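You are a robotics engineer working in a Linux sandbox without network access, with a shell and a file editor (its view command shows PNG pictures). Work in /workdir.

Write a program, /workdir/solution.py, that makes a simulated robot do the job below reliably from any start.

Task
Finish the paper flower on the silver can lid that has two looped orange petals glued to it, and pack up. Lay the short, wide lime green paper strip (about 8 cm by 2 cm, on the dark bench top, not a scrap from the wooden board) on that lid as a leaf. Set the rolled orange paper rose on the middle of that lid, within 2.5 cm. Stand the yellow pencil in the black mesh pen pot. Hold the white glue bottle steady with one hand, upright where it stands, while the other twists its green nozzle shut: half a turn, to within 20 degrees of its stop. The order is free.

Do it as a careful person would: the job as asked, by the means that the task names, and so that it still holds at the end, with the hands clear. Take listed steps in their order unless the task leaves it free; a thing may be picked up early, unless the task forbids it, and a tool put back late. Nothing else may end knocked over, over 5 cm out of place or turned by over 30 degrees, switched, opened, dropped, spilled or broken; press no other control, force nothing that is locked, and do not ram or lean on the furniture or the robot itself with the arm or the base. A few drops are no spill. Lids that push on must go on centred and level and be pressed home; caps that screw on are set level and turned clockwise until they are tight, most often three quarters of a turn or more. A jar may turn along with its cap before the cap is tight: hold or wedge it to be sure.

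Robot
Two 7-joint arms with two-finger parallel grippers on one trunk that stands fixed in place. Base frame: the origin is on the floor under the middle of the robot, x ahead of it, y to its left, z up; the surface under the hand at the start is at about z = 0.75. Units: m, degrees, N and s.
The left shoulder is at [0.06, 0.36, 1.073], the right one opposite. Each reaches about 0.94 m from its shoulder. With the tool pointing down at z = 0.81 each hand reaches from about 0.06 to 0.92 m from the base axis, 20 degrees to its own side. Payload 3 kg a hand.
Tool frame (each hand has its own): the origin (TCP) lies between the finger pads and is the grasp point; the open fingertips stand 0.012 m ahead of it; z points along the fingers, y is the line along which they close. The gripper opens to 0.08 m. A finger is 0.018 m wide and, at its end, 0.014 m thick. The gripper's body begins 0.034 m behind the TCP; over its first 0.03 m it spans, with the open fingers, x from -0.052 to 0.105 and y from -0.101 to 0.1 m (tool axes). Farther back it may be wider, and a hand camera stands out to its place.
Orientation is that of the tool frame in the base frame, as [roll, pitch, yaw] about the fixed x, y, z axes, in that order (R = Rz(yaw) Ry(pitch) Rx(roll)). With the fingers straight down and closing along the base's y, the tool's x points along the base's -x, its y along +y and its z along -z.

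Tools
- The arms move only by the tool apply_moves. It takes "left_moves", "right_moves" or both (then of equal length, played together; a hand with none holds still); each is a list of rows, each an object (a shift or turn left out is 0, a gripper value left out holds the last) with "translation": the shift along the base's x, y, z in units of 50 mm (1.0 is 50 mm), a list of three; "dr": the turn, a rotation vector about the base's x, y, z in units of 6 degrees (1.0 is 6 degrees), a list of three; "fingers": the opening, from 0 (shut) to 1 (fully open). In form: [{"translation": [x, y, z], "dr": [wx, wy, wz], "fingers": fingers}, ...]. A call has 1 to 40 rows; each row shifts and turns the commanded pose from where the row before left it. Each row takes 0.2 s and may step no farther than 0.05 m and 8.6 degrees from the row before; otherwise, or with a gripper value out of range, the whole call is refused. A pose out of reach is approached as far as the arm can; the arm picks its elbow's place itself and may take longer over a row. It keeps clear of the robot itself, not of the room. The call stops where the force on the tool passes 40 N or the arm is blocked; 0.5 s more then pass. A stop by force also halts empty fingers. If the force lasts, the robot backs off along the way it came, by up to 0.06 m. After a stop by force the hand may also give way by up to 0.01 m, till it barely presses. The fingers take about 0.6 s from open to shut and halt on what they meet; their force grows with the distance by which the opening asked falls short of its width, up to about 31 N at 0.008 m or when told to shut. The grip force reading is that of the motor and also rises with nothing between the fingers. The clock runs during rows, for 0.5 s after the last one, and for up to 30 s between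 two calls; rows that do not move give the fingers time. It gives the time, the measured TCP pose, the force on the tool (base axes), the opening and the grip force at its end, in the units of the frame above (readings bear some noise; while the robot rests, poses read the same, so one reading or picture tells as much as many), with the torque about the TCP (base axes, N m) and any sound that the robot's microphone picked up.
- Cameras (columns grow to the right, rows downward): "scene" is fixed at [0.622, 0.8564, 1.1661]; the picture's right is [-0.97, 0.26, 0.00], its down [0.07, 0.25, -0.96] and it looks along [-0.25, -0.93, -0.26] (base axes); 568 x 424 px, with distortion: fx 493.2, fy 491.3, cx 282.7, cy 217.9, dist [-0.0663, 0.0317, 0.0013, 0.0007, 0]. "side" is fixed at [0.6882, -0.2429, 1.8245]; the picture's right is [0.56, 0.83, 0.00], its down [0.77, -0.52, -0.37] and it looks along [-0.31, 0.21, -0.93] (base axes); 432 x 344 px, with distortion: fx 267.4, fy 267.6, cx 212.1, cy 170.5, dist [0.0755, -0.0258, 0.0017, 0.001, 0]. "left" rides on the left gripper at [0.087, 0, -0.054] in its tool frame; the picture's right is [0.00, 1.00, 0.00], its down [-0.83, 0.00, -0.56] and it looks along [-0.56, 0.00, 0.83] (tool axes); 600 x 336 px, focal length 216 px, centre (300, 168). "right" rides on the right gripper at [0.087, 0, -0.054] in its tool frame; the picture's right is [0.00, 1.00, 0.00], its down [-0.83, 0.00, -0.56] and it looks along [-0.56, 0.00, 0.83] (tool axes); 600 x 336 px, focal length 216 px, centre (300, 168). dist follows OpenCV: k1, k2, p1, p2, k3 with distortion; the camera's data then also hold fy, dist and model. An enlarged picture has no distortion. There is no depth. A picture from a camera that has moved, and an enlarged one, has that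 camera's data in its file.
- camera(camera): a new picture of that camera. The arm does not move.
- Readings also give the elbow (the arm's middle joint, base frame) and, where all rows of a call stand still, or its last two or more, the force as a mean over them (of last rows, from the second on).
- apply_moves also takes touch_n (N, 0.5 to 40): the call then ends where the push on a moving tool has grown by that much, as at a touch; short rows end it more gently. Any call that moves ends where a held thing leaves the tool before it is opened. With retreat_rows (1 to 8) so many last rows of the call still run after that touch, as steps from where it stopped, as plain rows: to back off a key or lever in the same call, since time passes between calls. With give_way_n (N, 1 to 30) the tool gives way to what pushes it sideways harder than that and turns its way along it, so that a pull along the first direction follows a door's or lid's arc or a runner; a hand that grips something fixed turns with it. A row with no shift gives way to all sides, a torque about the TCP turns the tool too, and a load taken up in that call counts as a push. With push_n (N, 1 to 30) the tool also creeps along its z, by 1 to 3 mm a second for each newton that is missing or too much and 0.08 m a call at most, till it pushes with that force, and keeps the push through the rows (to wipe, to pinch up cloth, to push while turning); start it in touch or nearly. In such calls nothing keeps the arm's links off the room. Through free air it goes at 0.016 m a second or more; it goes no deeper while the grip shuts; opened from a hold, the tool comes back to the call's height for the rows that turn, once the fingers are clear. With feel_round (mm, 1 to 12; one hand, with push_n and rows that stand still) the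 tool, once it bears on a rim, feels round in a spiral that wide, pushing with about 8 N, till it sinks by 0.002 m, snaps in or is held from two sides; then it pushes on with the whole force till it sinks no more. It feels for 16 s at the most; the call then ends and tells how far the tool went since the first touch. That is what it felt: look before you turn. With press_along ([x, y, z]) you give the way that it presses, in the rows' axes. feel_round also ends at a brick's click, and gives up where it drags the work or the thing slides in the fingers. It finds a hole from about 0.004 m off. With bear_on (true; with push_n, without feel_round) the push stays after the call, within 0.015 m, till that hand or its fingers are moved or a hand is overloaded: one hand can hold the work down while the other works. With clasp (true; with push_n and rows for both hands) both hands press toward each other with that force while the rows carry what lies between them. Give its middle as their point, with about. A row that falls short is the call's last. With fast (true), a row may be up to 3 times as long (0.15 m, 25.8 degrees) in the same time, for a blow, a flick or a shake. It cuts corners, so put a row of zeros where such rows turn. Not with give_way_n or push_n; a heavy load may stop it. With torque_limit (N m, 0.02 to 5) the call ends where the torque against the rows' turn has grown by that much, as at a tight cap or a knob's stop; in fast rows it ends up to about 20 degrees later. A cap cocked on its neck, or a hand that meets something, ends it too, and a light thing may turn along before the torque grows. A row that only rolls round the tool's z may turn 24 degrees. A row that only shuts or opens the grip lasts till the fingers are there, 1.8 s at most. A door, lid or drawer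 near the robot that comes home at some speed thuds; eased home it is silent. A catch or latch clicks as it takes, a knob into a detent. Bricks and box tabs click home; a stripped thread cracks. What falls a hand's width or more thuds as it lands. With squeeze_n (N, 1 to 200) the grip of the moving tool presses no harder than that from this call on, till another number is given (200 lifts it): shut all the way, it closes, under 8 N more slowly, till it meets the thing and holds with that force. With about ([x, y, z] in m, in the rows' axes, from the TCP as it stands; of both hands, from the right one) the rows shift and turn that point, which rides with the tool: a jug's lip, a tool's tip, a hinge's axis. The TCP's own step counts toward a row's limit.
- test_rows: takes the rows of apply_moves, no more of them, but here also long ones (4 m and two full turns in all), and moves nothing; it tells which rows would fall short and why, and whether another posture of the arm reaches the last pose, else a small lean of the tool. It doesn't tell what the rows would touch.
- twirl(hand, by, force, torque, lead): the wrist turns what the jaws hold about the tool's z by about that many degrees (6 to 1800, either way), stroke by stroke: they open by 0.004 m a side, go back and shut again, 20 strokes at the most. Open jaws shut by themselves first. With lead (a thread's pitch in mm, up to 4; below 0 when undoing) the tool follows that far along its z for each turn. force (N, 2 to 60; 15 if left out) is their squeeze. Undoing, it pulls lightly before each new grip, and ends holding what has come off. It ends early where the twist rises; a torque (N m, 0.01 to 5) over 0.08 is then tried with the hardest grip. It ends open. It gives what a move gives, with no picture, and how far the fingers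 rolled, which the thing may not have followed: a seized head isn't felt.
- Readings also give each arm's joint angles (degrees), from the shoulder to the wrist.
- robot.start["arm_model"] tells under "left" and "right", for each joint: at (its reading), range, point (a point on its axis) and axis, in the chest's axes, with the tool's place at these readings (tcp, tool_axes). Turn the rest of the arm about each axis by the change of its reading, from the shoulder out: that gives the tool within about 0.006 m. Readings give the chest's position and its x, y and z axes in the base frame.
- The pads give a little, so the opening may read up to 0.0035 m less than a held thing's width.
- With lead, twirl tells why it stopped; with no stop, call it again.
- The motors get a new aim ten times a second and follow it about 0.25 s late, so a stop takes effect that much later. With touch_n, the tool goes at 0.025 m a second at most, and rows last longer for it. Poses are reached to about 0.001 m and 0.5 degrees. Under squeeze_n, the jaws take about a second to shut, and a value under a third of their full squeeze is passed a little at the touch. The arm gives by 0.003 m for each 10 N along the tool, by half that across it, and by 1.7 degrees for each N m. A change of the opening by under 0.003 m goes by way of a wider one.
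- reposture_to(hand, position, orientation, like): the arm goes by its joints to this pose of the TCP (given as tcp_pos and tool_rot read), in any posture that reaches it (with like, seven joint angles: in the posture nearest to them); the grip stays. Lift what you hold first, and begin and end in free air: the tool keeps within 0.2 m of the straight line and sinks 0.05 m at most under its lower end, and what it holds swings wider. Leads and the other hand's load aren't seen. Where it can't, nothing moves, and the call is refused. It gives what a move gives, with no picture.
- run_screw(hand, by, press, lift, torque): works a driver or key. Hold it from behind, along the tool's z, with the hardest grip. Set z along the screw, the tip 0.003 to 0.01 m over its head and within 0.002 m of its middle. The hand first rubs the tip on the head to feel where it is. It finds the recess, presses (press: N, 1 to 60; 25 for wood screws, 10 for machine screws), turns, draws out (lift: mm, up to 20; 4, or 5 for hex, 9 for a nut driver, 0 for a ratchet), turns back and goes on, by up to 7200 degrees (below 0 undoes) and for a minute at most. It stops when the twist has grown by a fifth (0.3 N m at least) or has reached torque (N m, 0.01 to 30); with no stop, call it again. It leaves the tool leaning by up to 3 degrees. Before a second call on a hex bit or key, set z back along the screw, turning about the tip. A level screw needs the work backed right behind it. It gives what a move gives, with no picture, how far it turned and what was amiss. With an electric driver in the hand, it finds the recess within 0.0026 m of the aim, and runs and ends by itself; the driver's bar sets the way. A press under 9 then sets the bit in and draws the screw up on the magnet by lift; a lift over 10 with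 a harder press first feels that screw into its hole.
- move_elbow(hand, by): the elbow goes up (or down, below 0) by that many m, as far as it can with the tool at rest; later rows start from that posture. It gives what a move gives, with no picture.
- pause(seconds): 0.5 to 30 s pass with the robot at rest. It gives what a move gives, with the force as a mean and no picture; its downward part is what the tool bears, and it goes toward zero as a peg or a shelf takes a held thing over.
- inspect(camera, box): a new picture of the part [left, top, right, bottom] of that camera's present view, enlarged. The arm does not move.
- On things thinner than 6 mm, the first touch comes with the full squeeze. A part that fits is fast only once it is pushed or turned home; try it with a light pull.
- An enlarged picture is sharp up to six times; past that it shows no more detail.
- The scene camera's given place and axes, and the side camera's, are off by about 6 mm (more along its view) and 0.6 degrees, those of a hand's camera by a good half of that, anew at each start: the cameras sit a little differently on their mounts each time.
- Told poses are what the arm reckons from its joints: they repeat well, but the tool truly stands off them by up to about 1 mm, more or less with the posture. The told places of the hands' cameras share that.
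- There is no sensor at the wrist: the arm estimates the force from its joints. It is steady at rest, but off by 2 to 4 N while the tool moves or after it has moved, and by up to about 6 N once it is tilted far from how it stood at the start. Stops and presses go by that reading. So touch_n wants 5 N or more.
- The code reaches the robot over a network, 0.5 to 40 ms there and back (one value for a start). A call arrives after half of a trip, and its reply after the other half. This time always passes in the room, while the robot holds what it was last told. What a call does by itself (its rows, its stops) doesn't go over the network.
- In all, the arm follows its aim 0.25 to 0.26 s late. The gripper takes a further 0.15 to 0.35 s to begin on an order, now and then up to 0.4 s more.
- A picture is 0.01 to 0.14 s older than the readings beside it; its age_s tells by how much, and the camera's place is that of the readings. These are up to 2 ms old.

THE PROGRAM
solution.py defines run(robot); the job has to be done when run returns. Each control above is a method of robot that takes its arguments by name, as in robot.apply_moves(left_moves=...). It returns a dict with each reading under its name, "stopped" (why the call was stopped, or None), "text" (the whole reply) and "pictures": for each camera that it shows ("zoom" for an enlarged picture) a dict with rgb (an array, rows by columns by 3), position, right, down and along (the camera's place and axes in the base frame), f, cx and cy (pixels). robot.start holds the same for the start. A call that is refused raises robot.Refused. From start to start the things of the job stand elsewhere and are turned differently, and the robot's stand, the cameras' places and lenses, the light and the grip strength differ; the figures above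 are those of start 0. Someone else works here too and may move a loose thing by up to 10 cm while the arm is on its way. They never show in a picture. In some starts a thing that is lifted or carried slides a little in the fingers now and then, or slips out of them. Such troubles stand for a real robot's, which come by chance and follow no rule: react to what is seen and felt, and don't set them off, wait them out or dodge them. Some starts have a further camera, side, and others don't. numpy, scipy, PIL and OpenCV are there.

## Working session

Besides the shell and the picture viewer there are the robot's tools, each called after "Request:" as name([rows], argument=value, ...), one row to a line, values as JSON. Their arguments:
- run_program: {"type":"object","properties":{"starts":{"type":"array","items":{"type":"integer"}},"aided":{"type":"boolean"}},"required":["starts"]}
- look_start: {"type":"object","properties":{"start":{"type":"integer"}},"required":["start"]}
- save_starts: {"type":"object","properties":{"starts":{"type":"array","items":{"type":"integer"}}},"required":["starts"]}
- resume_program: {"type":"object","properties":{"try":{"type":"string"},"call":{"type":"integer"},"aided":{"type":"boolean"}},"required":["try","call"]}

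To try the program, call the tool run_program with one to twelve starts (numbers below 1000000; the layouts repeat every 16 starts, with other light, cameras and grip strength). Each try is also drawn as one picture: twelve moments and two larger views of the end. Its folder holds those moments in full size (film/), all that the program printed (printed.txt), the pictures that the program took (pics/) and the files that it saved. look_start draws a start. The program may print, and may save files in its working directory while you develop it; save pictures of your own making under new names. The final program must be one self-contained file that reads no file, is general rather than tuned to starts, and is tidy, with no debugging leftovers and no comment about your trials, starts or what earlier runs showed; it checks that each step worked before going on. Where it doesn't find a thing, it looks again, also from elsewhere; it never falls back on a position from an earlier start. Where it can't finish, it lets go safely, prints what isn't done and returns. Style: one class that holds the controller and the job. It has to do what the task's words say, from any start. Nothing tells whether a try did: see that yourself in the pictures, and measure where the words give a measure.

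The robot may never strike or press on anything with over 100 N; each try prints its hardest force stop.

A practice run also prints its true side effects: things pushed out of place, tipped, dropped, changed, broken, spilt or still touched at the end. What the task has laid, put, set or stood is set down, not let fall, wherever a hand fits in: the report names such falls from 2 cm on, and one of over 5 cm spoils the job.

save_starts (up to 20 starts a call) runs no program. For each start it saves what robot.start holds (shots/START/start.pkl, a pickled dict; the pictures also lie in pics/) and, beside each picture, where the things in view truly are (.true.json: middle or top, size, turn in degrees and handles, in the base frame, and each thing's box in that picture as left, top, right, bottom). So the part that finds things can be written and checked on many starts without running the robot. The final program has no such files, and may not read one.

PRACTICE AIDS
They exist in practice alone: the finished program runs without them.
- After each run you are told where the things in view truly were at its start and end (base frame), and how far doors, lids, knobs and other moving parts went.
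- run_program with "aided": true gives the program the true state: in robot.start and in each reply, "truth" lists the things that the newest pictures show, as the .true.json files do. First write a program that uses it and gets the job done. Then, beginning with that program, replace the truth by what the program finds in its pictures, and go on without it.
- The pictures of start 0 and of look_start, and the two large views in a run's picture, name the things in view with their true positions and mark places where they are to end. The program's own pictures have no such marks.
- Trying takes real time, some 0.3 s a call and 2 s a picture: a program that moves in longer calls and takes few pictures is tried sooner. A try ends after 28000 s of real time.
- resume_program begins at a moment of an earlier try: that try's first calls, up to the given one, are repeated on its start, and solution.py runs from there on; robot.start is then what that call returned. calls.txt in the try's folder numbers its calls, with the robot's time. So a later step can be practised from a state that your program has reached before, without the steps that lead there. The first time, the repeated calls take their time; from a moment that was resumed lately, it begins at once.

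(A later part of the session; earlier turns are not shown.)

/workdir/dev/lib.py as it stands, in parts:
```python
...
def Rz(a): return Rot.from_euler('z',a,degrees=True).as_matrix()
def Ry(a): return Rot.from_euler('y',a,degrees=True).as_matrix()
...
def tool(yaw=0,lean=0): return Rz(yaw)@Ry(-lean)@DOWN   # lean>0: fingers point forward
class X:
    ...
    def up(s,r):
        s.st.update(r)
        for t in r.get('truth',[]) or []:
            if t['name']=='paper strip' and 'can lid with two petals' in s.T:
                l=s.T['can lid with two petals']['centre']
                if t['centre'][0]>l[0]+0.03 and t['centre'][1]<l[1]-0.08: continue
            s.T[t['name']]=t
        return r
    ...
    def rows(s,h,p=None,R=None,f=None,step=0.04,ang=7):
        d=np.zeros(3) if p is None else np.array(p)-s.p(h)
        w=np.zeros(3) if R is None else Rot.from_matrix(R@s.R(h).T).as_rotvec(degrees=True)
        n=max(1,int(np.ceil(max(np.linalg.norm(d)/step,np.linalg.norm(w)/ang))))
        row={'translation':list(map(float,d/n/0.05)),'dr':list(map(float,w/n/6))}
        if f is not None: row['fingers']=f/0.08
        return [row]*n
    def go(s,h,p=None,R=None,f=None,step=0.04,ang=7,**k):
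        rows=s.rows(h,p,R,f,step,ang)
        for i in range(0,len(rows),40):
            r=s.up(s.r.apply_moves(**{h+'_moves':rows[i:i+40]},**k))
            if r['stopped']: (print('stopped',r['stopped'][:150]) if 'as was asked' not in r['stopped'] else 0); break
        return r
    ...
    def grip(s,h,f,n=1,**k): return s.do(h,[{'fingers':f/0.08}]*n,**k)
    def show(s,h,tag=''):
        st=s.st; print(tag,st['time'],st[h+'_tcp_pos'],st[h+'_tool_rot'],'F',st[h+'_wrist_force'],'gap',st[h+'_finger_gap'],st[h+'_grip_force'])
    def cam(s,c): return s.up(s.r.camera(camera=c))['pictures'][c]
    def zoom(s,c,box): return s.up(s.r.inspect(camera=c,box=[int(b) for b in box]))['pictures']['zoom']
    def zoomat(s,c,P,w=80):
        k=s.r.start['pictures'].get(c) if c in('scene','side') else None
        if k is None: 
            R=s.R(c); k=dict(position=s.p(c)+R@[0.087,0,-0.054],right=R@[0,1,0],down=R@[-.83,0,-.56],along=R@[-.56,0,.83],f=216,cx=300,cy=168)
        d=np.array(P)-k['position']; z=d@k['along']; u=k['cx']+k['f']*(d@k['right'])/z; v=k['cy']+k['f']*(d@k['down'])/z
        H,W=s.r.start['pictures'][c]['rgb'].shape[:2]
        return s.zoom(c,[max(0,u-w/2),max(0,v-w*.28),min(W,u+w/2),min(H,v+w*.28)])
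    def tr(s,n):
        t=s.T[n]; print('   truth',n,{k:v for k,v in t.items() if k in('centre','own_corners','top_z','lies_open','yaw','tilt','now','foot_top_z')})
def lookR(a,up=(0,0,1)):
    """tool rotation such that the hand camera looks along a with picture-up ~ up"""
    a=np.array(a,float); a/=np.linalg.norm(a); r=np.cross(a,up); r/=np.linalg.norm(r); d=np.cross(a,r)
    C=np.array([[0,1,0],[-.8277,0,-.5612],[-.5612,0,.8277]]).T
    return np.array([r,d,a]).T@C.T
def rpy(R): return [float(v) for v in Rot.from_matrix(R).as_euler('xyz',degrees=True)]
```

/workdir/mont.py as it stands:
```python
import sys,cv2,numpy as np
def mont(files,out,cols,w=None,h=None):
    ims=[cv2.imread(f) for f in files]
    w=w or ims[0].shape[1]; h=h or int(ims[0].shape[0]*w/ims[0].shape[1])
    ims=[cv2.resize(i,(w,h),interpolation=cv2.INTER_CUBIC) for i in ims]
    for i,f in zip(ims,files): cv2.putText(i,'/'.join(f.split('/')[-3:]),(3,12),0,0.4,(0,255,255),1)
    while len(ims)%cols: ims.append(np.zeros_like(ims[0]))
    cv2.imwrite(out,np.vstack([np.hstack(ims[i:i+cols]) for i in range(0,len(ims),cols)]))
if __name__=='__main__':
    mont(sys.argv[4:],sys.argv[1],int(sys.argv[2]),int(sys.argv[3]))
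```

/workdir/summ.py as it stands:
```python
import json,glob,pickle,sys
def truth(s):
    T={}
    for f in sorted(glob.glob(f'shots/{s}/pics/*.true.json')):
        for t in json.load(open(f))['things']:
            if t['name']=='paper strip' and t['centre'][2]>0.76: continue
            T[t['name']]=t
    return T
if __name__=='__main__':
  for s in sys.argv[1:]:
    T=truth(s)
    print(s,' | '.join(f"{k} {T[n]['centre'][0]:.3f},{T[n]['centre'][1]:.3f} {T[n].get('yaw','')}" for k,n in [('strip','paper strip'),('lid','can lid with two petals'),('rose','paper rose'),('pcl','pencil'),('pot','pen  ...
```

View /tmp/a.png

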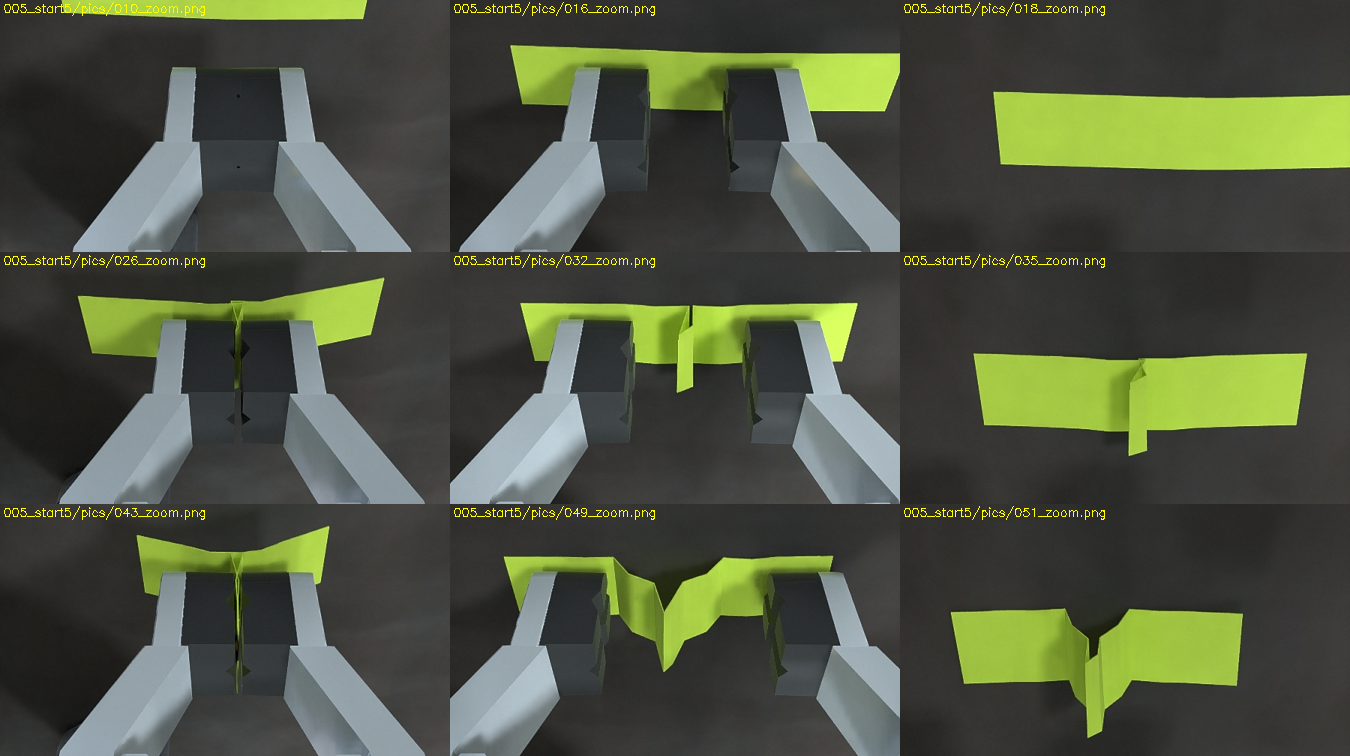

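```bash
cd /workdir; cat >> dev/lib.py <<'E'
class Kin:
    def __init__(s,start,h):
        m=start['arm_model'][h]; c=np.array(start['chest position']); A=np.array(start['chest axes']).T
        s.at=np.array(m['at']); s.rng=np.array(m['range']); s.pt=c+np.array(m['point'])@A.T; s.ax=np.array(m['axis'])@A.T
        s.ax/=np.linalg.norm(s.ax,axis=1)[:,None]
        s.tcp=c+A@m['tcp']; s.R0=A@np.array(m['tool_axes']).T
    def fk(s,q):
        q=np.atleast_2d(q); n=len(q); R=np.tile(np.eye(3),(n,1,1)); t=np.zeros((n,3)); P=[];Ax=[]
        for i in range(7):
            p=R@s.pt[i]+t; a=R@s.ax[i]; P.append(p);Ax.append(a)
            R=R@Rot.from_rotvec(np.radians(q[:,i]-s.at[i])[:,None]*s.ax[i]).as_matrix(); t=p-R@s.pt[i]
        return R@s.tcp+t,R@s.R0,np.stack(P,1),np.stack(Ax,1)
    def ik(s,p,R,q,it=60,margin=4):
        q=np.array(q,float)
        for _ in range(it):
            pp,RR,P,A=s.fk(q)
            e=np.concatenate([p-pp,0.3*Rot.from_matrix(R@RR.transpose(0,2,1)).as_rotvec()],1)
            J=np.concatenate([np.cross(A,pp[:,None]-P),0.3*A],2).transpose(0,2,1)
            for k in range(2):
                dq=(J.transpose(0,2,1)@np.linalg.solve(J@J.transpose(0,2,1)+1e-3*np.eye(6),e[...,None]))[...,0]
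                bl=((q<=s.rng[:,0]+margin)&(dq<0))|((q>=s.rng[:,1]-margin)&(dq>0))
                J=J*~bl[:,None,:]
            dq=np.degrees(dq); dq*=np.minimum(1,20/np.maximum(np.abs(dq).max(1),1e-9))[:,None]
            q=np.clip(q+dq,s.rng[:,0]+margin,s.rng[:,1]-margin)
        return q,np.linalg.norm(e,axis=1)
E
cat > dev/t1.py <<'E'
exec(open('dev/lib.py').read())
import pickle,sys,time; sys.path.insert(0,'.')
from summ import truth
rng=np.random.default_rng(0)
for s in range(16):
    st=pickle.load(open(f'shots/{s}/start.pkl','rb')); T=truth(s); b=T['glue bottle']
    out=[]
    for h in('left','right'):
        K=Kin(st,h)
        for k in range(4):
            az=(b['yaw']+90*k+180)%360-180
            z=Rz(az)@[1,0,0]; x=np.array([0,0,1.]); R=np.array([x,np.cross(z,x),z]).T
            p=np.array([*b['centre'][:2],0.815])
            N=60
            q0=rng.uniform(K.rng[:,0],K.rng[:,1],(N,7)); q0[:,:4]=K.at[:4]+rng.normal(0,25,(N,4))
            q,e=K.ik(p,R,q0,margin=6)
            _,_,P,A=K.fk(q)
            ok=(e<1e-3)&(P[:,4,2]>0.84)&(P[:,3,2]>1.0)&(P[:,4,0]>0.2)
            if ok.any():
                m=np.minimum(q-K.rng[:,0],K.rng[:,1]-q).min(1)*ok
                out.append(f"{h[0]}{az:.0f}{'t' if k%2==0 else 'w'}({m.max():.0f})")
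    print(s,b['centre'][:2],'pot',T['pen pot']['centre'][:2],' '.join(out))
E
python3 dev/t1.py
cat > dev/e2.py <<'E'
def run(robot):
    x=X(robot)
    b=np.array(x.T['glue bottle']['centre'])
    def camto(h,c,a,up=(0,0,-1)):
        R=lookR(a,up); p=np.array(c)-R@[0.087,0,-0.054]
        x.go(h,p,R); x.show(h); print(x.st[h+'_joint angles'])
    x.go('left',[0.5,0.25,1.05],tool(0),f=0.02)
    x.go('right',[0.5,-0.4,1.15],tool(60))
    camto('right',[0.5,-0.3,1.12],[0,1,0])
    x.zoom('right',[200,110,400,222])
    x.go('left',R=tool(-90))
    x.zoom('right',[200,110,400,222])
    x.go('left',R=tool(90))
    x.zoom('right',[200,110,400,222])
    a=Rz(124)@[1,0,0]
    x.go('left',[0.45,0.45,1.15],tool(0))
    camto('right',b-0.3*a+[0,0,0.09],a*np.cos(.2)-[0,0,np.sin(.2)])
    x.zoomat('right',b+[0,0,.015],220)
    x.zoomat('right',b+[0,0,.065],100)
    a=Rz(34)@[1,0,0]
    x.go('right',x.p('right')+[0,0,.1],tool(60,30))
    camto('right',b-0.3*a+[0,0,0.14],a*np.cos(.4)-[0,0,np.sin(.4)])
    x.zoomat('right',b+[0,0,.015],220)
E
cat dev/lib.py dev/e2.py > solution.py
```

```text
0 [0.45, -0.311] pot [0.463, 0.284] l-116t(33) l-26w(39) r-116t(50) r-26w(21) r64t(28) r154w(45)
1 [0.347, 0.111] pot [0.251, 0.227] l52t(49) l142w(43) l-128t(45) l-38w(9) r52t(8) r142w(48)
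2 [0.564, 0.01] pot [0.288, 0.283] l-102t(48) l-12w(31) l78t(22) r-12w(52) r78t(50)
3 [0.234, -0.074] pot [0.255, 0.073] l-73t(18) l107t(26) l-163w(52) r107t(18) r-163w(52)
4 [0.446, -0.226] pot [0.459, 0.274] l-118t(41) l-28w(38) r-118t(45) r-28w(26) r62t(25) r152w(46)
5 [0.522, -0.021] pot [0.382, 0.156] l34t(48) l-146t(31) l-56w(27) r34t(9) r124w(44) r-56w(42)
6 [0.497, 0.008] pot [0.314, 0.097] l-107t(53) l-17w(30) l73t(34) r-17w(54) r73t(44) r163w(24)
7 [0.613, 0.009] pot [0.354, 0.195] l-108w(41) l-18t(24) l72w(19) r-18t(49) r72w(47)
8 [0.582, 0.056] pot [0.428, 0.304] l43t(47) l-137t(30) l-47w(25) r43t(15) r133w(26) r-47w(33)
9 [0.557, -0.141] pot [0.334, 0.079] l-56w(20) l34t(31) r-56w(50) r34t(20) r124w(42)
10 [0.49, -0.171] pot [0.275, 0.046] l-124t(38) l-34w(28) r56t(31) r146w(42) r-124t(33) r-34w(39)
11 [0.549, -0.117] pot [0.409, 0.241] l-109t(42) l-19w(37) r-109t(20) r-19w(44) r71t(45) r161w(21)
12 [0.349, 0.087] pot [0.464, 0.27] l118t(41) l-152w(54) l-62t(19) r118t(50) r-62t(35) r28w(9)
13 [0.307, 0.121] pot [0.422, 0.356] l88t(52) l178w(52) l-92t(19) r88t(38) r178w(35)
14 [0.616, 0.039] pot [0.313, 0.184] l-78t(52) l12w(50) r12w(29) r102t(41)
15 [0.45, 0.021] pot [0.392, -0.069] l-148w(43) l-58t(27) l32w(55) r122t(51) r-58t(41) r32w(23)
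```

Request:
run_program(starts=[5], aided=true)

```text
start 5: the program ran to its end; ended at 23 s after 15 calls; force stops 0; side effects: none; picture: runs/007_start5/film.png
truly, at the start (base frame, m): paper strip middle [0.48, -0.15, 0.75], its own corners [[0.439, -0.139, 0.75], [0.438, -0.159, 0.75], [0.521, -0.161, 0.75], [0.522, -0.142, 0.75]], 100% lying open; can lid with two petals middle [0.759, -0.069, 0.791], turned -90.0 degrees; paper rose middle [0.717, 0.041, 0.801], turned -18.0 degrees; pencil middle [0.349, -0.005, 0.753], turned 121.0 degrees; pen pot middle [0.382, 0.156, 0.799], turned -142.0 degrees; glue bottle middle [0.522, -0.021, 0.808], turned 34.0 degrees; glue nozzle middle [0.522, -0.021, 0.879], turned to 180.0 degrees (shut 0.0, open 180.0); glue bottle collar middle [0.522, -0.021, 0.861], turned 34.0 degrees; tassel stand middle [0.772, 0.217, 0.838], turned -90.0 degrees; paper scrap middle [0.724, 0.25, 0.79], its own corners [[0.714, 0.256, 0.79], [0.719, 0.244, 0.79], [0.729, 0.236, 0.79], [0.733, 0.262, 0.79]], 100% lying open; paper scrap middle [0.742, 0.225, 0.79], its own corners [[0.734, 0.261, 0.79], [0.723, 0.191, 0.79], [0.748, 0.183, 0.79], [0.764, 0.266, 0.79]], 100% lying open; hot glue stick middle [0.631, 0.488, 0.884], slid to 0.0 (shut 0.0, open 0.044); glue gun switch middle [0.671, 0.495, 0.907], slid to 0.0 (shut 0.0, open 0.012)
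truly, at the end (base frame, m): paper strip middle [0.48, -0.15, 0.75], its own corners [[0.439, -0.139, 0.75], [0.438, -0.159, 0.75], [0.521, -0.161, 0.75], [0.522, -0.142, 0.75]], 100% lying open; can lid with two petals middle [0.759, -0.069, 0.791], turned -90.0 degrees; paper rose middle [0.717, 0.041, 0.801], turned -18.0 degrees; pencil middle [0.349, -0.005, 0.753], turned 121.0 degrees; pen pot middle [0.382, 0.156, 0.799], turned -142.0 degrees; glue bottle middle [0.522, -0.021, 0.808], turned 34.0 degrees; glue nozzle middle [0.522, -0.021, 0.879], turned to 180.0 degrees (shut 0.0, open 180.0); glue bottle collar middle [0.522, -0.021, 0.861], turned 34.0 degrees; hot glue stick middle [0.631, 0.488, 0.884], slid to 0.0 (shut 0.0, open 0.044); glue gun switch middle [0.671, 0.495, 0.907], slid to 0.0 (shut 0.0, open 0.012); paper scrap middle [0.724, 0.25, 0.79], its own corners [[0.714, 0.256, 0.79], [0.719, 0.244, 0.79], [0.729, 0.236, 0.79], [0.733, 0.262, 0.79]], 100% lying open; tassel stand middle [0.772, 0.217, 0.838], turned -90.0 degrees; paper scrap middle [0.742, 0.225, 0.79], its own corners [[0.734, 0.261, 0.79], [0.723, 0.191, 0.79], [0.748, 0.183, 0.79], [0.764, 0.266, 0.79]], 100% lying open; paper sheet middle [0.67, -0.17, 0.751], its own corners [[0.64, -0.058, 0.75], [0.617, -0.279, 0.751], [0.704, -0.285, 0.751], [0.721, -0.059, 0.75]], 100% lying open; glue gun middle [0.721, 0.503, 0.838], turned 10.0 degrees; glue gun trigger middle [0.716, 0.503, 0.849], slid to -0.0 (shut 0.0, open 0.01)
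truly, parts that move: glue nozzle turns from 0 (shut) to 180 (open) degrees: 180 at the start, 180 to 180 on the way, 180 at the end; hot glue stick slides from 0 (shut) to 44 (open) mm: 0 at the start, 0 to 0 on the way, 0 at the end; glue gun switch slides from 0 (shut) to 12 (open) mm: 0 at the start, 0 to 0 on the way, 0 at the end; glue gun trigger slides from 0 (shut) to 10 (open) mm: -0 at the start, -0 to -0 on the way, -0 at the end
 6.0 [0.5008, -0.2069, 1.1632] [-179.9, 55.8, -90.0] F [2.1, -0.7, -2.5] gap 0.0801 0.0
[29.9, -21.2, -26.1, 135.4, 51.2, 68.1, -107.1]
 18.0 [0.6336, -0.1869, 0.9201] [-179.9, 44.6, -55.8] F [-0.4, -0.5, -1.1] gap 0.0801 0.0
[27.3, 34.9, -26.4, 97.3, 51.0, 85.7, -143.1]
 22.7 [0.3576, -0.1321, 0.9499] [-179.8, 33.1, -145.8] F [2.5, 0.2, -0.2] gap 0.0801 0.2
[46.0, -18.8, 7.2, 174.7, 48.0, -11.2, -30.5]
```

```bash
cd /workdir; R=$(ls -d runs/* | tail -1); rm /tmp/a.png; python3 mont.py /tmp/a.png 2 800 $(ls $R/pics/*zoom.png)
```

```text
(no output)
```

View /tmp/a.png

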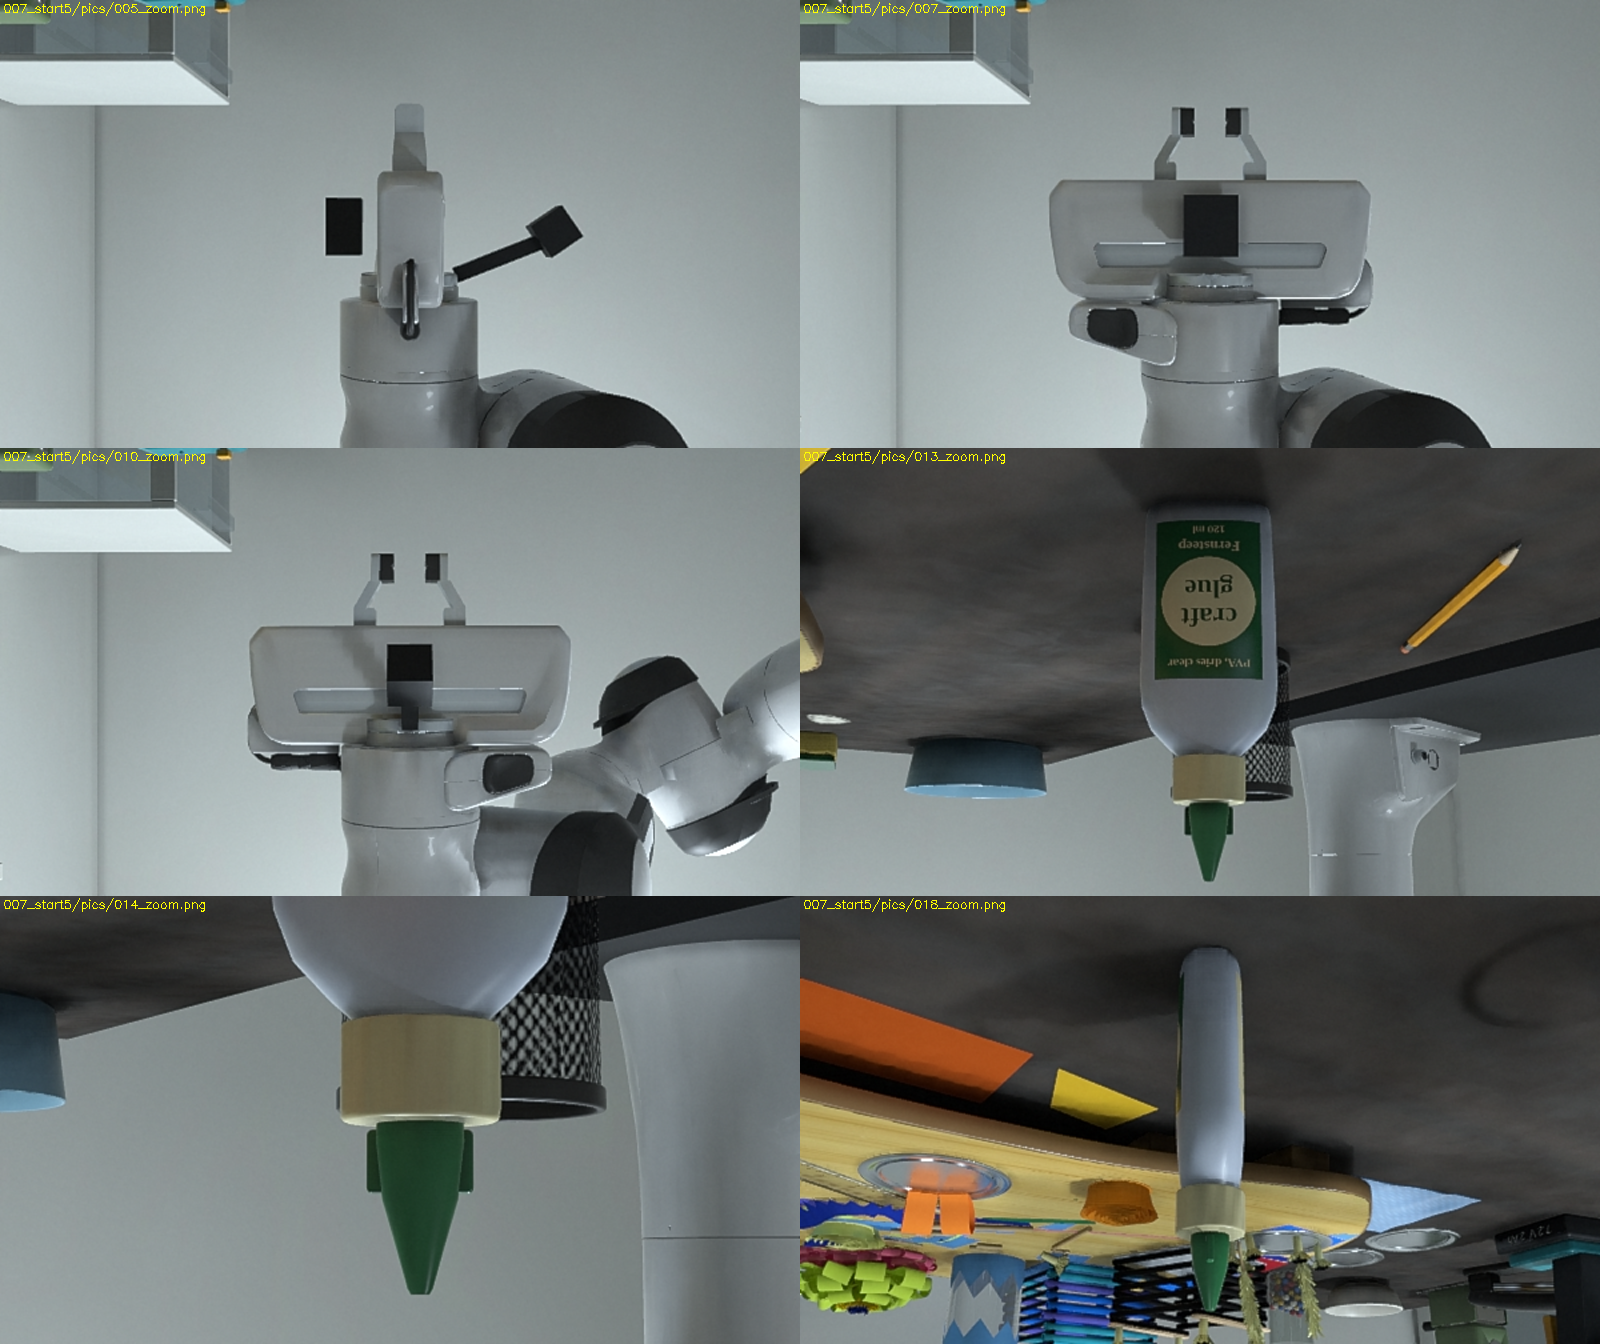

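```bash
cd /workdir; cat >> dev/lib.py <<'E'
def side(az,pitch):
    z=Rz(az)@Ry(pitch)@[1,0,0]; x=Rz(az)@Ry(pitch)@[0,0,1.]; return np.array([x,np.cross(z,x),z]).T
def best_q(K,p,R,N=80):
    rng=np.random.default_rng(0)
    q0=rng.uniform(K.rng[:,0],K.rng[:,1],(N,7)); q0[:,:4]=K.at[:4]+rng.normal(0,25,(N,4))
    q,e=K.ik(p,R,q0); _,_,P,A=K.fk(q)
    ok=(e<1e-3)&(P[:,4,2]>p[2]+0.03)&(P[:,3,2]>1.1)
    m=np.minimum(q-K.rng[:,0],K.rng[:,1]-q).min(1)*ok
    return q[m.argmax()]
E
cat > dev/e3.py <<'E'
def run(robot):
    x=X(robot); K={h:Kin(robot.start,h) for h in('left','right')}
    b=np.array(x.T['glue bottle']['centre']); b[2]=0; az=124; H,W='right','left'
    def rep(h,p,R,q):
        x.up(robot.reposture_to(hand=h,position=[float(v) for v in p],orientation=rpy(R),like=[float(v) for v in q])); x.show(h); print(q,x.st[h+'_joint angles'])
    x.go(W,[0.45,0.35,1.15])
    R=side(az,8); g=b+[0,0,0.805]; a=Rz(az)@[1,0,0]
    q=best_q(K[H],g,R); hv=g-0.07*a+[0,0,0.2]
    qh,_=K[H].ik(hv,R,q[None])
    rep(H,hv,R,qh[0])
    x.go(H,g-0.07*a,R,step=0.03); x.cam(H); x.show(H); print(x.st[H+'_joint angles'],q)
    x.go(H,g,R,step=0.015); x.show(H)
    x.grip(H,0,n=2,squeeze_n=12); x.show(H,'held'); x.cam(H); x.tr('glue bottle')
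    n=b+[0,0,0.884]
    R=tool(az+180)
    q=best_q(K[W],n,R); qh,_=K[W].ik(n+[0,0,0.15],R,q[None]); rep(W,n+[0,0,0.15],R,qh[0])
    x.go(W,n+[0,0,0.06],R,f=0.034)
    for sg in(1,-1):
        t=robot.test_rows(**{W+'_moves':[{'translation':[0,0,-0.06/0.05]}]+[{'dr':[0,0,sg*10/6]}]*18}); print(t['text'][:300])
    x.go(W,n,R,step=0.015); x.show(W); x.cam(W); x.cam(H); x.zoomat('scene',n,220)
    for i in range(4):
        x.grip(W,0,n=2,squeeze_n=10); x.show(W,'grip'); print(x.st[W+'_torque'],x.st[H+'_torque'])
        for j in range(2):
            x.go(W,n,Rz(-30)@x.R(W),ang=5); print(x.st[W+'_torque'],x.st[H+'_torque'],x.st[W+'_finger_gap'])
        x.zoomat(H,n,120); print(x.T['glue nozzle']['now'],x.T['glue bottle']['yaw'],x.T['glue bottle']['centre'],x.T['glue bottle']['tilt'])
        x.grip(W,0.034); x.go(W,n,R)
E
cat dev/lib.py dev/e3.py > solution.py
```

```text
(no output)
```

Request:
run_program(starts=[5], aided=true)

```text
start 5: the program ran to its end; ended at 54 s after 39 calls; force stops 0; side effects: glue bottle is still touched; picture: runs/008_start5/film.png
truly, at the start (base frame, m): paper strip middle [0.48, -0.15, 0.75], its own corners [[0.439, -0.139, 0.75], [0.438, -0.159, 0.75], [0.521, -0.161, 0.75], [0.522, -0.142, 0.75]], 100% lying open; can lid with two petals middle [0.759, -0.069, 0.791], turned -90.0 degrees; paper rose middle [0.717, 0.041, 0.801], turned -18.0 degrees; pencil middle [0.349, -0.005, 0.753], turned 121.0 degrees; pen pot middle [0.382, 0.156, 0.799], turned -142.0 degrees; glue bottle middle [0.522, -0.021, 0.808], turned 34.0 degrees; glue nozzle middle [0.522, -0.021, 0.879], turned to 180.0 degrees (shut 0.0, open 180.0); glue bottle collar middle [0.522, -0.021, 0.861], turned 34.0 degrees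; tassel stand middle [0.772, 0.217, 0.838], turned -90.0 degrees; paper scrap middle [0.724, 0.25, 0.79], its own corners [[0.714, 0.256, 0.79], [0.719, 0.244, 0.79], [0.729, 0.236, 0.79], [0.733, 0.262, 0.79]], 100% lying open; paper scrap middle [0.742, 0.225, 0.79], its own corners [[0.734, 0.261, 0.79], [0.723, 0.191, 0.79], [0.748, 0.183, 0.79], [0.764, 0.266, 0.79]], 100% lying open; hot glue stick middle [0.631, 0.488, 0.884], slid to 0.0 (shut 0.0, open 0.044); glue gun switch middle [0.671, 0.495, 0.907], slid to 0.0 (shut 0.0, open 0.012)
truly, at the end (base frame, m): paper strip middle [0.48, -0.15, 0.75], its own corners [[0.439, -0.139, 0.75], [0.438, -0.159, 0.75], [0.521, -0.161, 0.75], [0.522, -0.142, 0.75]], 100% lying open; can lid with two petals middle [0.759, -0.069, 0.791], turned -90.0 degrees; paper rose middle [0.717, 0.041, 0.801], turned -18.0 degrees; pencil middle [0.349, -0.005, 0.753], turned 121.0 degrees; pen pot middle [0.382, 0.156, 0.799], turned -142.0 degrees; glue bottle middle [0.522, -0.021, 0.809], turned 34.0 degrees; glue nozzle middle [0.522, -0.018, 0.881], turned to 0.0 degrees (shut 0.0, open 180.0); glue bottle collar middle [0.522, -0.019, 0.862], turned 34.0 degrees; paper sheet middle [0.683, 0.001, 0.75], its own corners [[0.666, 0.037, 0.75], [0.648, -0.039, 0.75], [0.702, -0.02, 0.75], [0.716, 0.026, 0.75]], 100% lying open; paper sheet middle [0.67, -0.17, 0.751], its own corners [[0.64, -0.058, 0.75], [0.617, -0.279, 0.751], [0.704, -0.285, 0.751], [0.721, -0.059, 0.75]], 100% lying open; paper petal middle [0.794, -0.044, 0.801], its own corners [[0.775, -0.044, 0.792], [0.784, -0.061, 0.793], [0.812, -0.044, 0.804], [0.803, -0.028, 0.804]], 100% lying open; paper petal middle [0.803, -0.066, 0.802], its own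 corners [[0.785, -0.06, 0.793], [0.788, -0.079, 0.792], [0.819, -0.073, 0.806], [0.816, -0.054, 0.806]], 99% lying open; ruler middle [0.785, -0.154, 0.791], turned -121.0 degrees; paper scrap middle [0.822, 0.027, 0.79], its own corners [[0.797, 0.061, 0.79], [0.838, -0.013, 0.79], [0.848, -0.006, 0.79], [0.806, 0.067, 0.79]], 100% lying open; paper scrap middle [0.83, 0.046, 0.79], its own corners [[0.815, 0.055, 0.79], [0.823, 0.041, 0.79], [0.842, 0.034, 0.79], [0.841, 0.053, 0.79]], 100% lying open; long thin paper offcut middle [0.833, 0.073, 0.79], its own corners [[0.797, 0.165, 0.79], [0.864, -0.021, 0.79], [0.868, -0.02, 0.79], [0.801, 0.166, 0.79]], 100% lying open
truly, parts that move: glue nozzle turns from 0 (shut) to 180 (open) degrees: 180 at the start, 0 to 180 on the way, 0 at the end; hot glue stick slides from 0 (shut) to 44 (open) mm: 0 at the start, 0 to 0 on the way, 0 at the end; glue gun switch slides from 0 (shut) to 12 (open) mm: 0 at the start, 0 to 0 on the way, 0 at the end; glue gun trigger slides from 0 (shut) to 10 (open) mm: -0 at the start, -0 to -0 on the way, -0 at the end
 3.9 [0.5612, -0.0791, 1.0047] [-179.6, -81.9, 123.6] F [0.8, 1.2, -3.9] gap 0.0801 0.1
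[ 10.596   30.8188  -2.2674 102.5652  67.0922 103.0277  41.9203] [10.4, 30.8, -2.0, 102.6, 67.0, 102.9, 42.0]
stopped stopped in row 7 (right hand): the arm was blocked (hand on something outside); the commanded pose is now the measured one
 6.1 [0.5608, -0.0787, 0.8089] [178.6, -81.9, 125.5] F [2.2, 1.0, -2.9] gap 0.0801 0.1
[10.8, 54.1, -1.6, 93.0, 65.8, 96.9, 29.2] [15.6546 51.4905  0.5792 99.2184 70.205  91.2567 27.8734]
 7.7 [0.5226, -0.0211, 0.805] [178.7, -82.0, 125.4] F [0.5, 0.8, -4.8] gap 0.0801 0.0
held 10.8 [0.5223, -0.021, 0.8045] [-179.6, -82.1, 123.7] F [0.1, 0.6, -5.1] gap 0.0526 11.2
   truth glue bottle {'centre': [0.522, -0.021, 0.808], 'yaw': 34.0, 'tilt': 0, 'foot_top_z': [0.75, 0.866]}
 13.6 [0.5217, -0.0208, 1.0341] [179.7, -0.1, 124.0] F [-2.3, -1.1, -3.0] gap 0.0801 0.0
[-17.6376  21.1984  62.7319 109.7454 -21.3671  61.916   -2.1213] [-17.0, 20.7, 62.0, 109.8, -21.1, 61.9, -2.3]
every row is in reach
every row is in reach
 16.3 [0.5219, -0.0206, 0.8836] [179.8, -0.1, 124.0] F [-0.2, -1.8, -1.4] gap 0.0339 0.1
grip 18.7 [0.5219, -0.0206, 0.8837] [179.8, 0.0, 123.9] F [0.0, -2.4, 0.1] gap 0.018 10.5
[0.45, -0.03, -0.07] [0.46, 0.42, -0.17]
[0.22, -0.18, 0.08] [0.66, 0.2, -0.12] 0.018
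[0.2, 0.18, 0.12] [0.63, 0.09, -0.03] 0.018
120.3 34.0 [0.522, -0.021, 0.808] 0
grip 28.0 [0.5223, -0.0209, 0.8834] [-179.9, 0.1, 123.8] F [-0.5, -2.7, -3.6] gap 0.0145 7.0
[0.12, 0.0, -0.08] [0.74, 0.19, 0.09]
[0.02, -0.09, -0.04] [0.69, 0.34, 0.07] 0.0145
[-0.03, -0.06, 0.18] [0.85, 0.14, -0.06] 0.0145
61.2 34.0 [0.522, -0.021, 0.809] 1
grip 37.3 [0.5231, -0.0212, 0.8839] [-179.9, -0.1, 123.8] F [-2.3, 0.3, -1.0] gap 0.0147 9.3
[0.05, -0.26, -0.01] [0.44, 0.09, 0.1]
[-0.03, 0.01, -0.13] [0.29, 0.16, -0.02] 0.0147
[-0.28, 0.04, 0.27] [0.67, 0.04, 0.01] 0.0147
2.4 34.0 [0.522, -0.021, 0.809] 2
grip 46.7 [0.5228, -0.0214, 0.8838] [-179.8, -0.3, 124.3] F [1.5, 0.2, -2.5] gap 0.018 10.0
[-0.02, -0.12, -0.06] [0.55, 0.27, 0.24]
[-0.12, 0.17, 0.03] [0.48, 0.33, 0.08] 0.0172
[-0.05, -0.14, 0.21] [0.62, 0.23, -0.34] 0.0145
-0.0 34.0 [0.522, -0.021, 0.809] 2
```

```bash
cd /workdir; R=$(ls -d runs/* | tail -1); head -c 1800 $R/printed.txt; rm /tmp/a.png; python3 mont.py /tmp/a.png 3 500 $(ls $R/pics/*.png | grep -v /000_)
```

```text
 3.9 [0.5612, -0.0791, 1.0047] [-179.6, -81.9, 123.6] F [0.8, 1.2, -3.9] gap 0.0801 0.1
[ 10.596   30.8188  -2.2674 102.5652  67.0922 103.0277  41.9203] [10.4, 30.8, -2.0, 102.6, 67.0, 102.9, 42.0]
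stopped stopped in row 7 (right hand): the arm was blocked (hand on something outside); the commanded pose is now the measured one
 6.1 [0.5608, -0.0787, 0.8089] [178.6, -81.9, 125.5] F [2.2, 1.0, -2.9] gap 0.0801 0.1
[10.8, 54.1, -1.6, 93.0, 65.8, 96.9, 29.2] [15.6546 51.4905  0.5792 99.2184 70.205  91.2567 27.8734]
 7.7 [0.5226, -0.0211, 0.805] [178.7, -82.0, 125.4] F [0.5, 0.8, -4.8] gap 0.0801 0.0
held 10.8 [0.5223, -0.021, 0.8045] [-179.6, -82.1, 123.7] F [0.1, 0.6, -5.1] gap 0.0526 11.2
   truth glue bottle {'centre': [0.522, -0.021, 0.808], 'yaw': 34.0, 'tilt': 0, 'foot_top_z': [0.75, 0.866]}
 13.6 [0.5217, -0.0208, 1.0341] [179.7, -0.1, 124.0] F [-2.3, -1.1, -3.0] gap 0.0801 0.0
[-17.6376  21.1984  62.7319 109.7454 -21.3671  61.916   -2.1213] [-17.0, 20.7, 62.0, 109.8, -21.1, 61.9, -2.3]
every row is in reach
every row is in reach
 16.3 [0.5219, -0.0206, 0.8836] [179.8, -0.1, 124.0] F [-0.2, -1.8, -1.4] gap 0.0339 0.1
grip 18.7 [0.5219, -0.0206, 0.8837] [179.8, 0.0, 123.9] F [0.0, -2.4, 0.1] gap 0.018 10.5
[0.45, -0.03, -0.07] [0.46, 0.42, -0.17]
[0.22, -0.18, 0.08] [0.66, 0.2, -0.12] 0.018
[0.2, 0.18, 0.12] [0.63, 0.09, -0.03] 0.018
120.3 34.0 [0.522, -0.021, 0.808] 0
grip 28.0 [0.5223, -0.0209, 0.8834] [-179.9, 0.1, 123.8] F [-0.5, -2.7, -3.6] gap 0.0145 7.0
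[0.12, 0.0, -0.08] [0.74, 0.19, 0.09]
[0.02, -0.09, -0.04] [0.69, 0.34, 0.07] 0.0145
[-0.03, -0.06, 0.18] [0.85, 0.14, -0.06] 0.0145
61.2 34.0 [0.522, -0.021, 0.809] 1
grip 37.3 [0.5231, -0.0212, 0.8839] [-179.9, -0.1, 123.8] F [-2.3, 0.3, -1.0] gap 0.0147 9.3
[0.05, -0.26, -0.01] [0.44, 0.09, 0.1]
[-0.03, 0.01,
```

View /tmp/a.png

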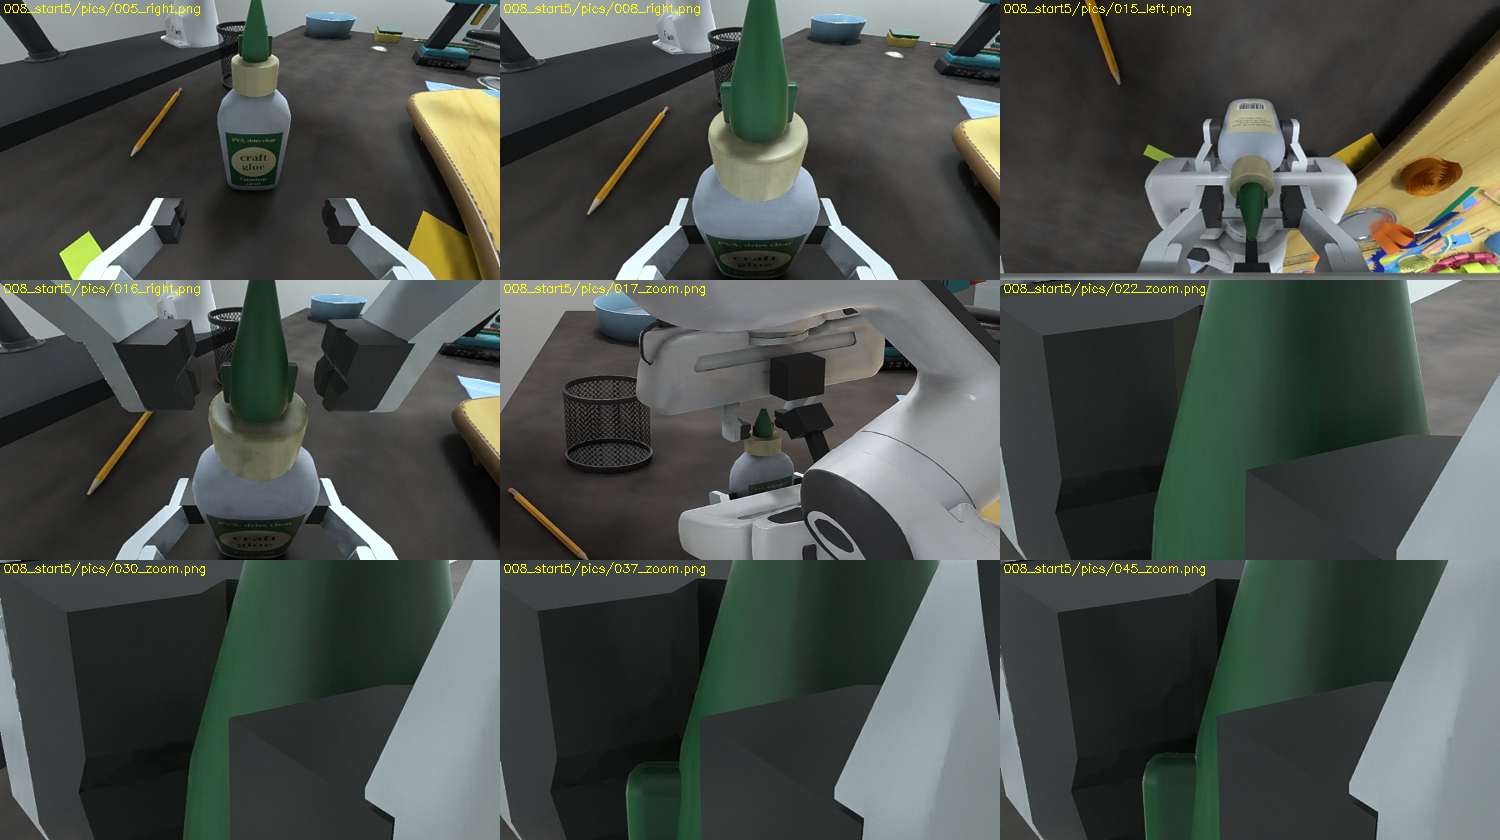

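```bash
cd /workdir; cat > dev/e4.py <<'E'
import pickle
def run(robot):
    x=X(robot); D={'start':robot.start,'views':[]}
    def both(pl,Rl,pr,Rr):
        n=max(len(x.rows('left',pl,Rl)),len(x.rows('right',pr,Rr))); rows={}
        for h,p,R in(('left',pl,Rl),('right',pr,Rr)):
            r=x.rows(h,p,R); rows[h+'_moves']=[{k:[v*len(r)/n for v in r[0][k]] for k in r[0]}]*n
        r=x.up(robot.apply_moves(**rows))
        if r['stopped']: print(r['stopped'][:100])
    def snap(h,tag,P=None,w=0):
        p=x.cam(h) if P is None else x.zoomat(h,P,w)
        D['views'].append(dict(p,hand=h,tag=tag,tcp=x.p(h),R=x.R(h),gap=x.st[h+'_finger_gap'],truth={k:dict(v) for k,v in x.T.items()}))
    both([0.46,0.22,1.13],tool(0,-34),[0.46,-0.22,1.13],tool(0,-34))
    for h in('left','right'): snap(h,'top')
    both([0.66,0.2,1.08],tool(-70,-10),[0.66,-0.2,1.08],tool(70,-10))
    for h in('left','right'): snap(h,'far')
    both([0.35,0.45,1.15],tool(0),[0.35,-0.45,1.15],tool(0))
    for n,dz,lean in(('glue bottle',0.2,-34),('pen pot',0.2,-20),('pencil',0.22,-10),('paper rose',0.2,-5),('can lid with two petals',0.2,-5)):
        c=np.array(x.T[n]['centre']); h='left' if c[1]>0.03 else 'right'; sg=1 if h=='left' else -1
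        yaw=np.degrees(np.arctan2(c[1]-sg*0.36,c[0]-0.06))
        R=tool(yaw,lean); a=R@[-.56,0,.83]; cam=c-a*(dz+0.07)/-a[2]
        x.go(h,cam-R@[0.087,0,-0.054],R); snap(h,n)
        if n in('glue bottle','pen pot'): snap(h,n+' zoom',c+[0,0,0.04],130 if n=='glue bottle' else 250)
        x.go(h,[0.35,sg*0.45,1.15],tool(0))
    pickle.dump(D,open('data.pkl','wb'))
E
cat dev/lib.py dev/e4.py > solution.py
```

```text
(no output)
```

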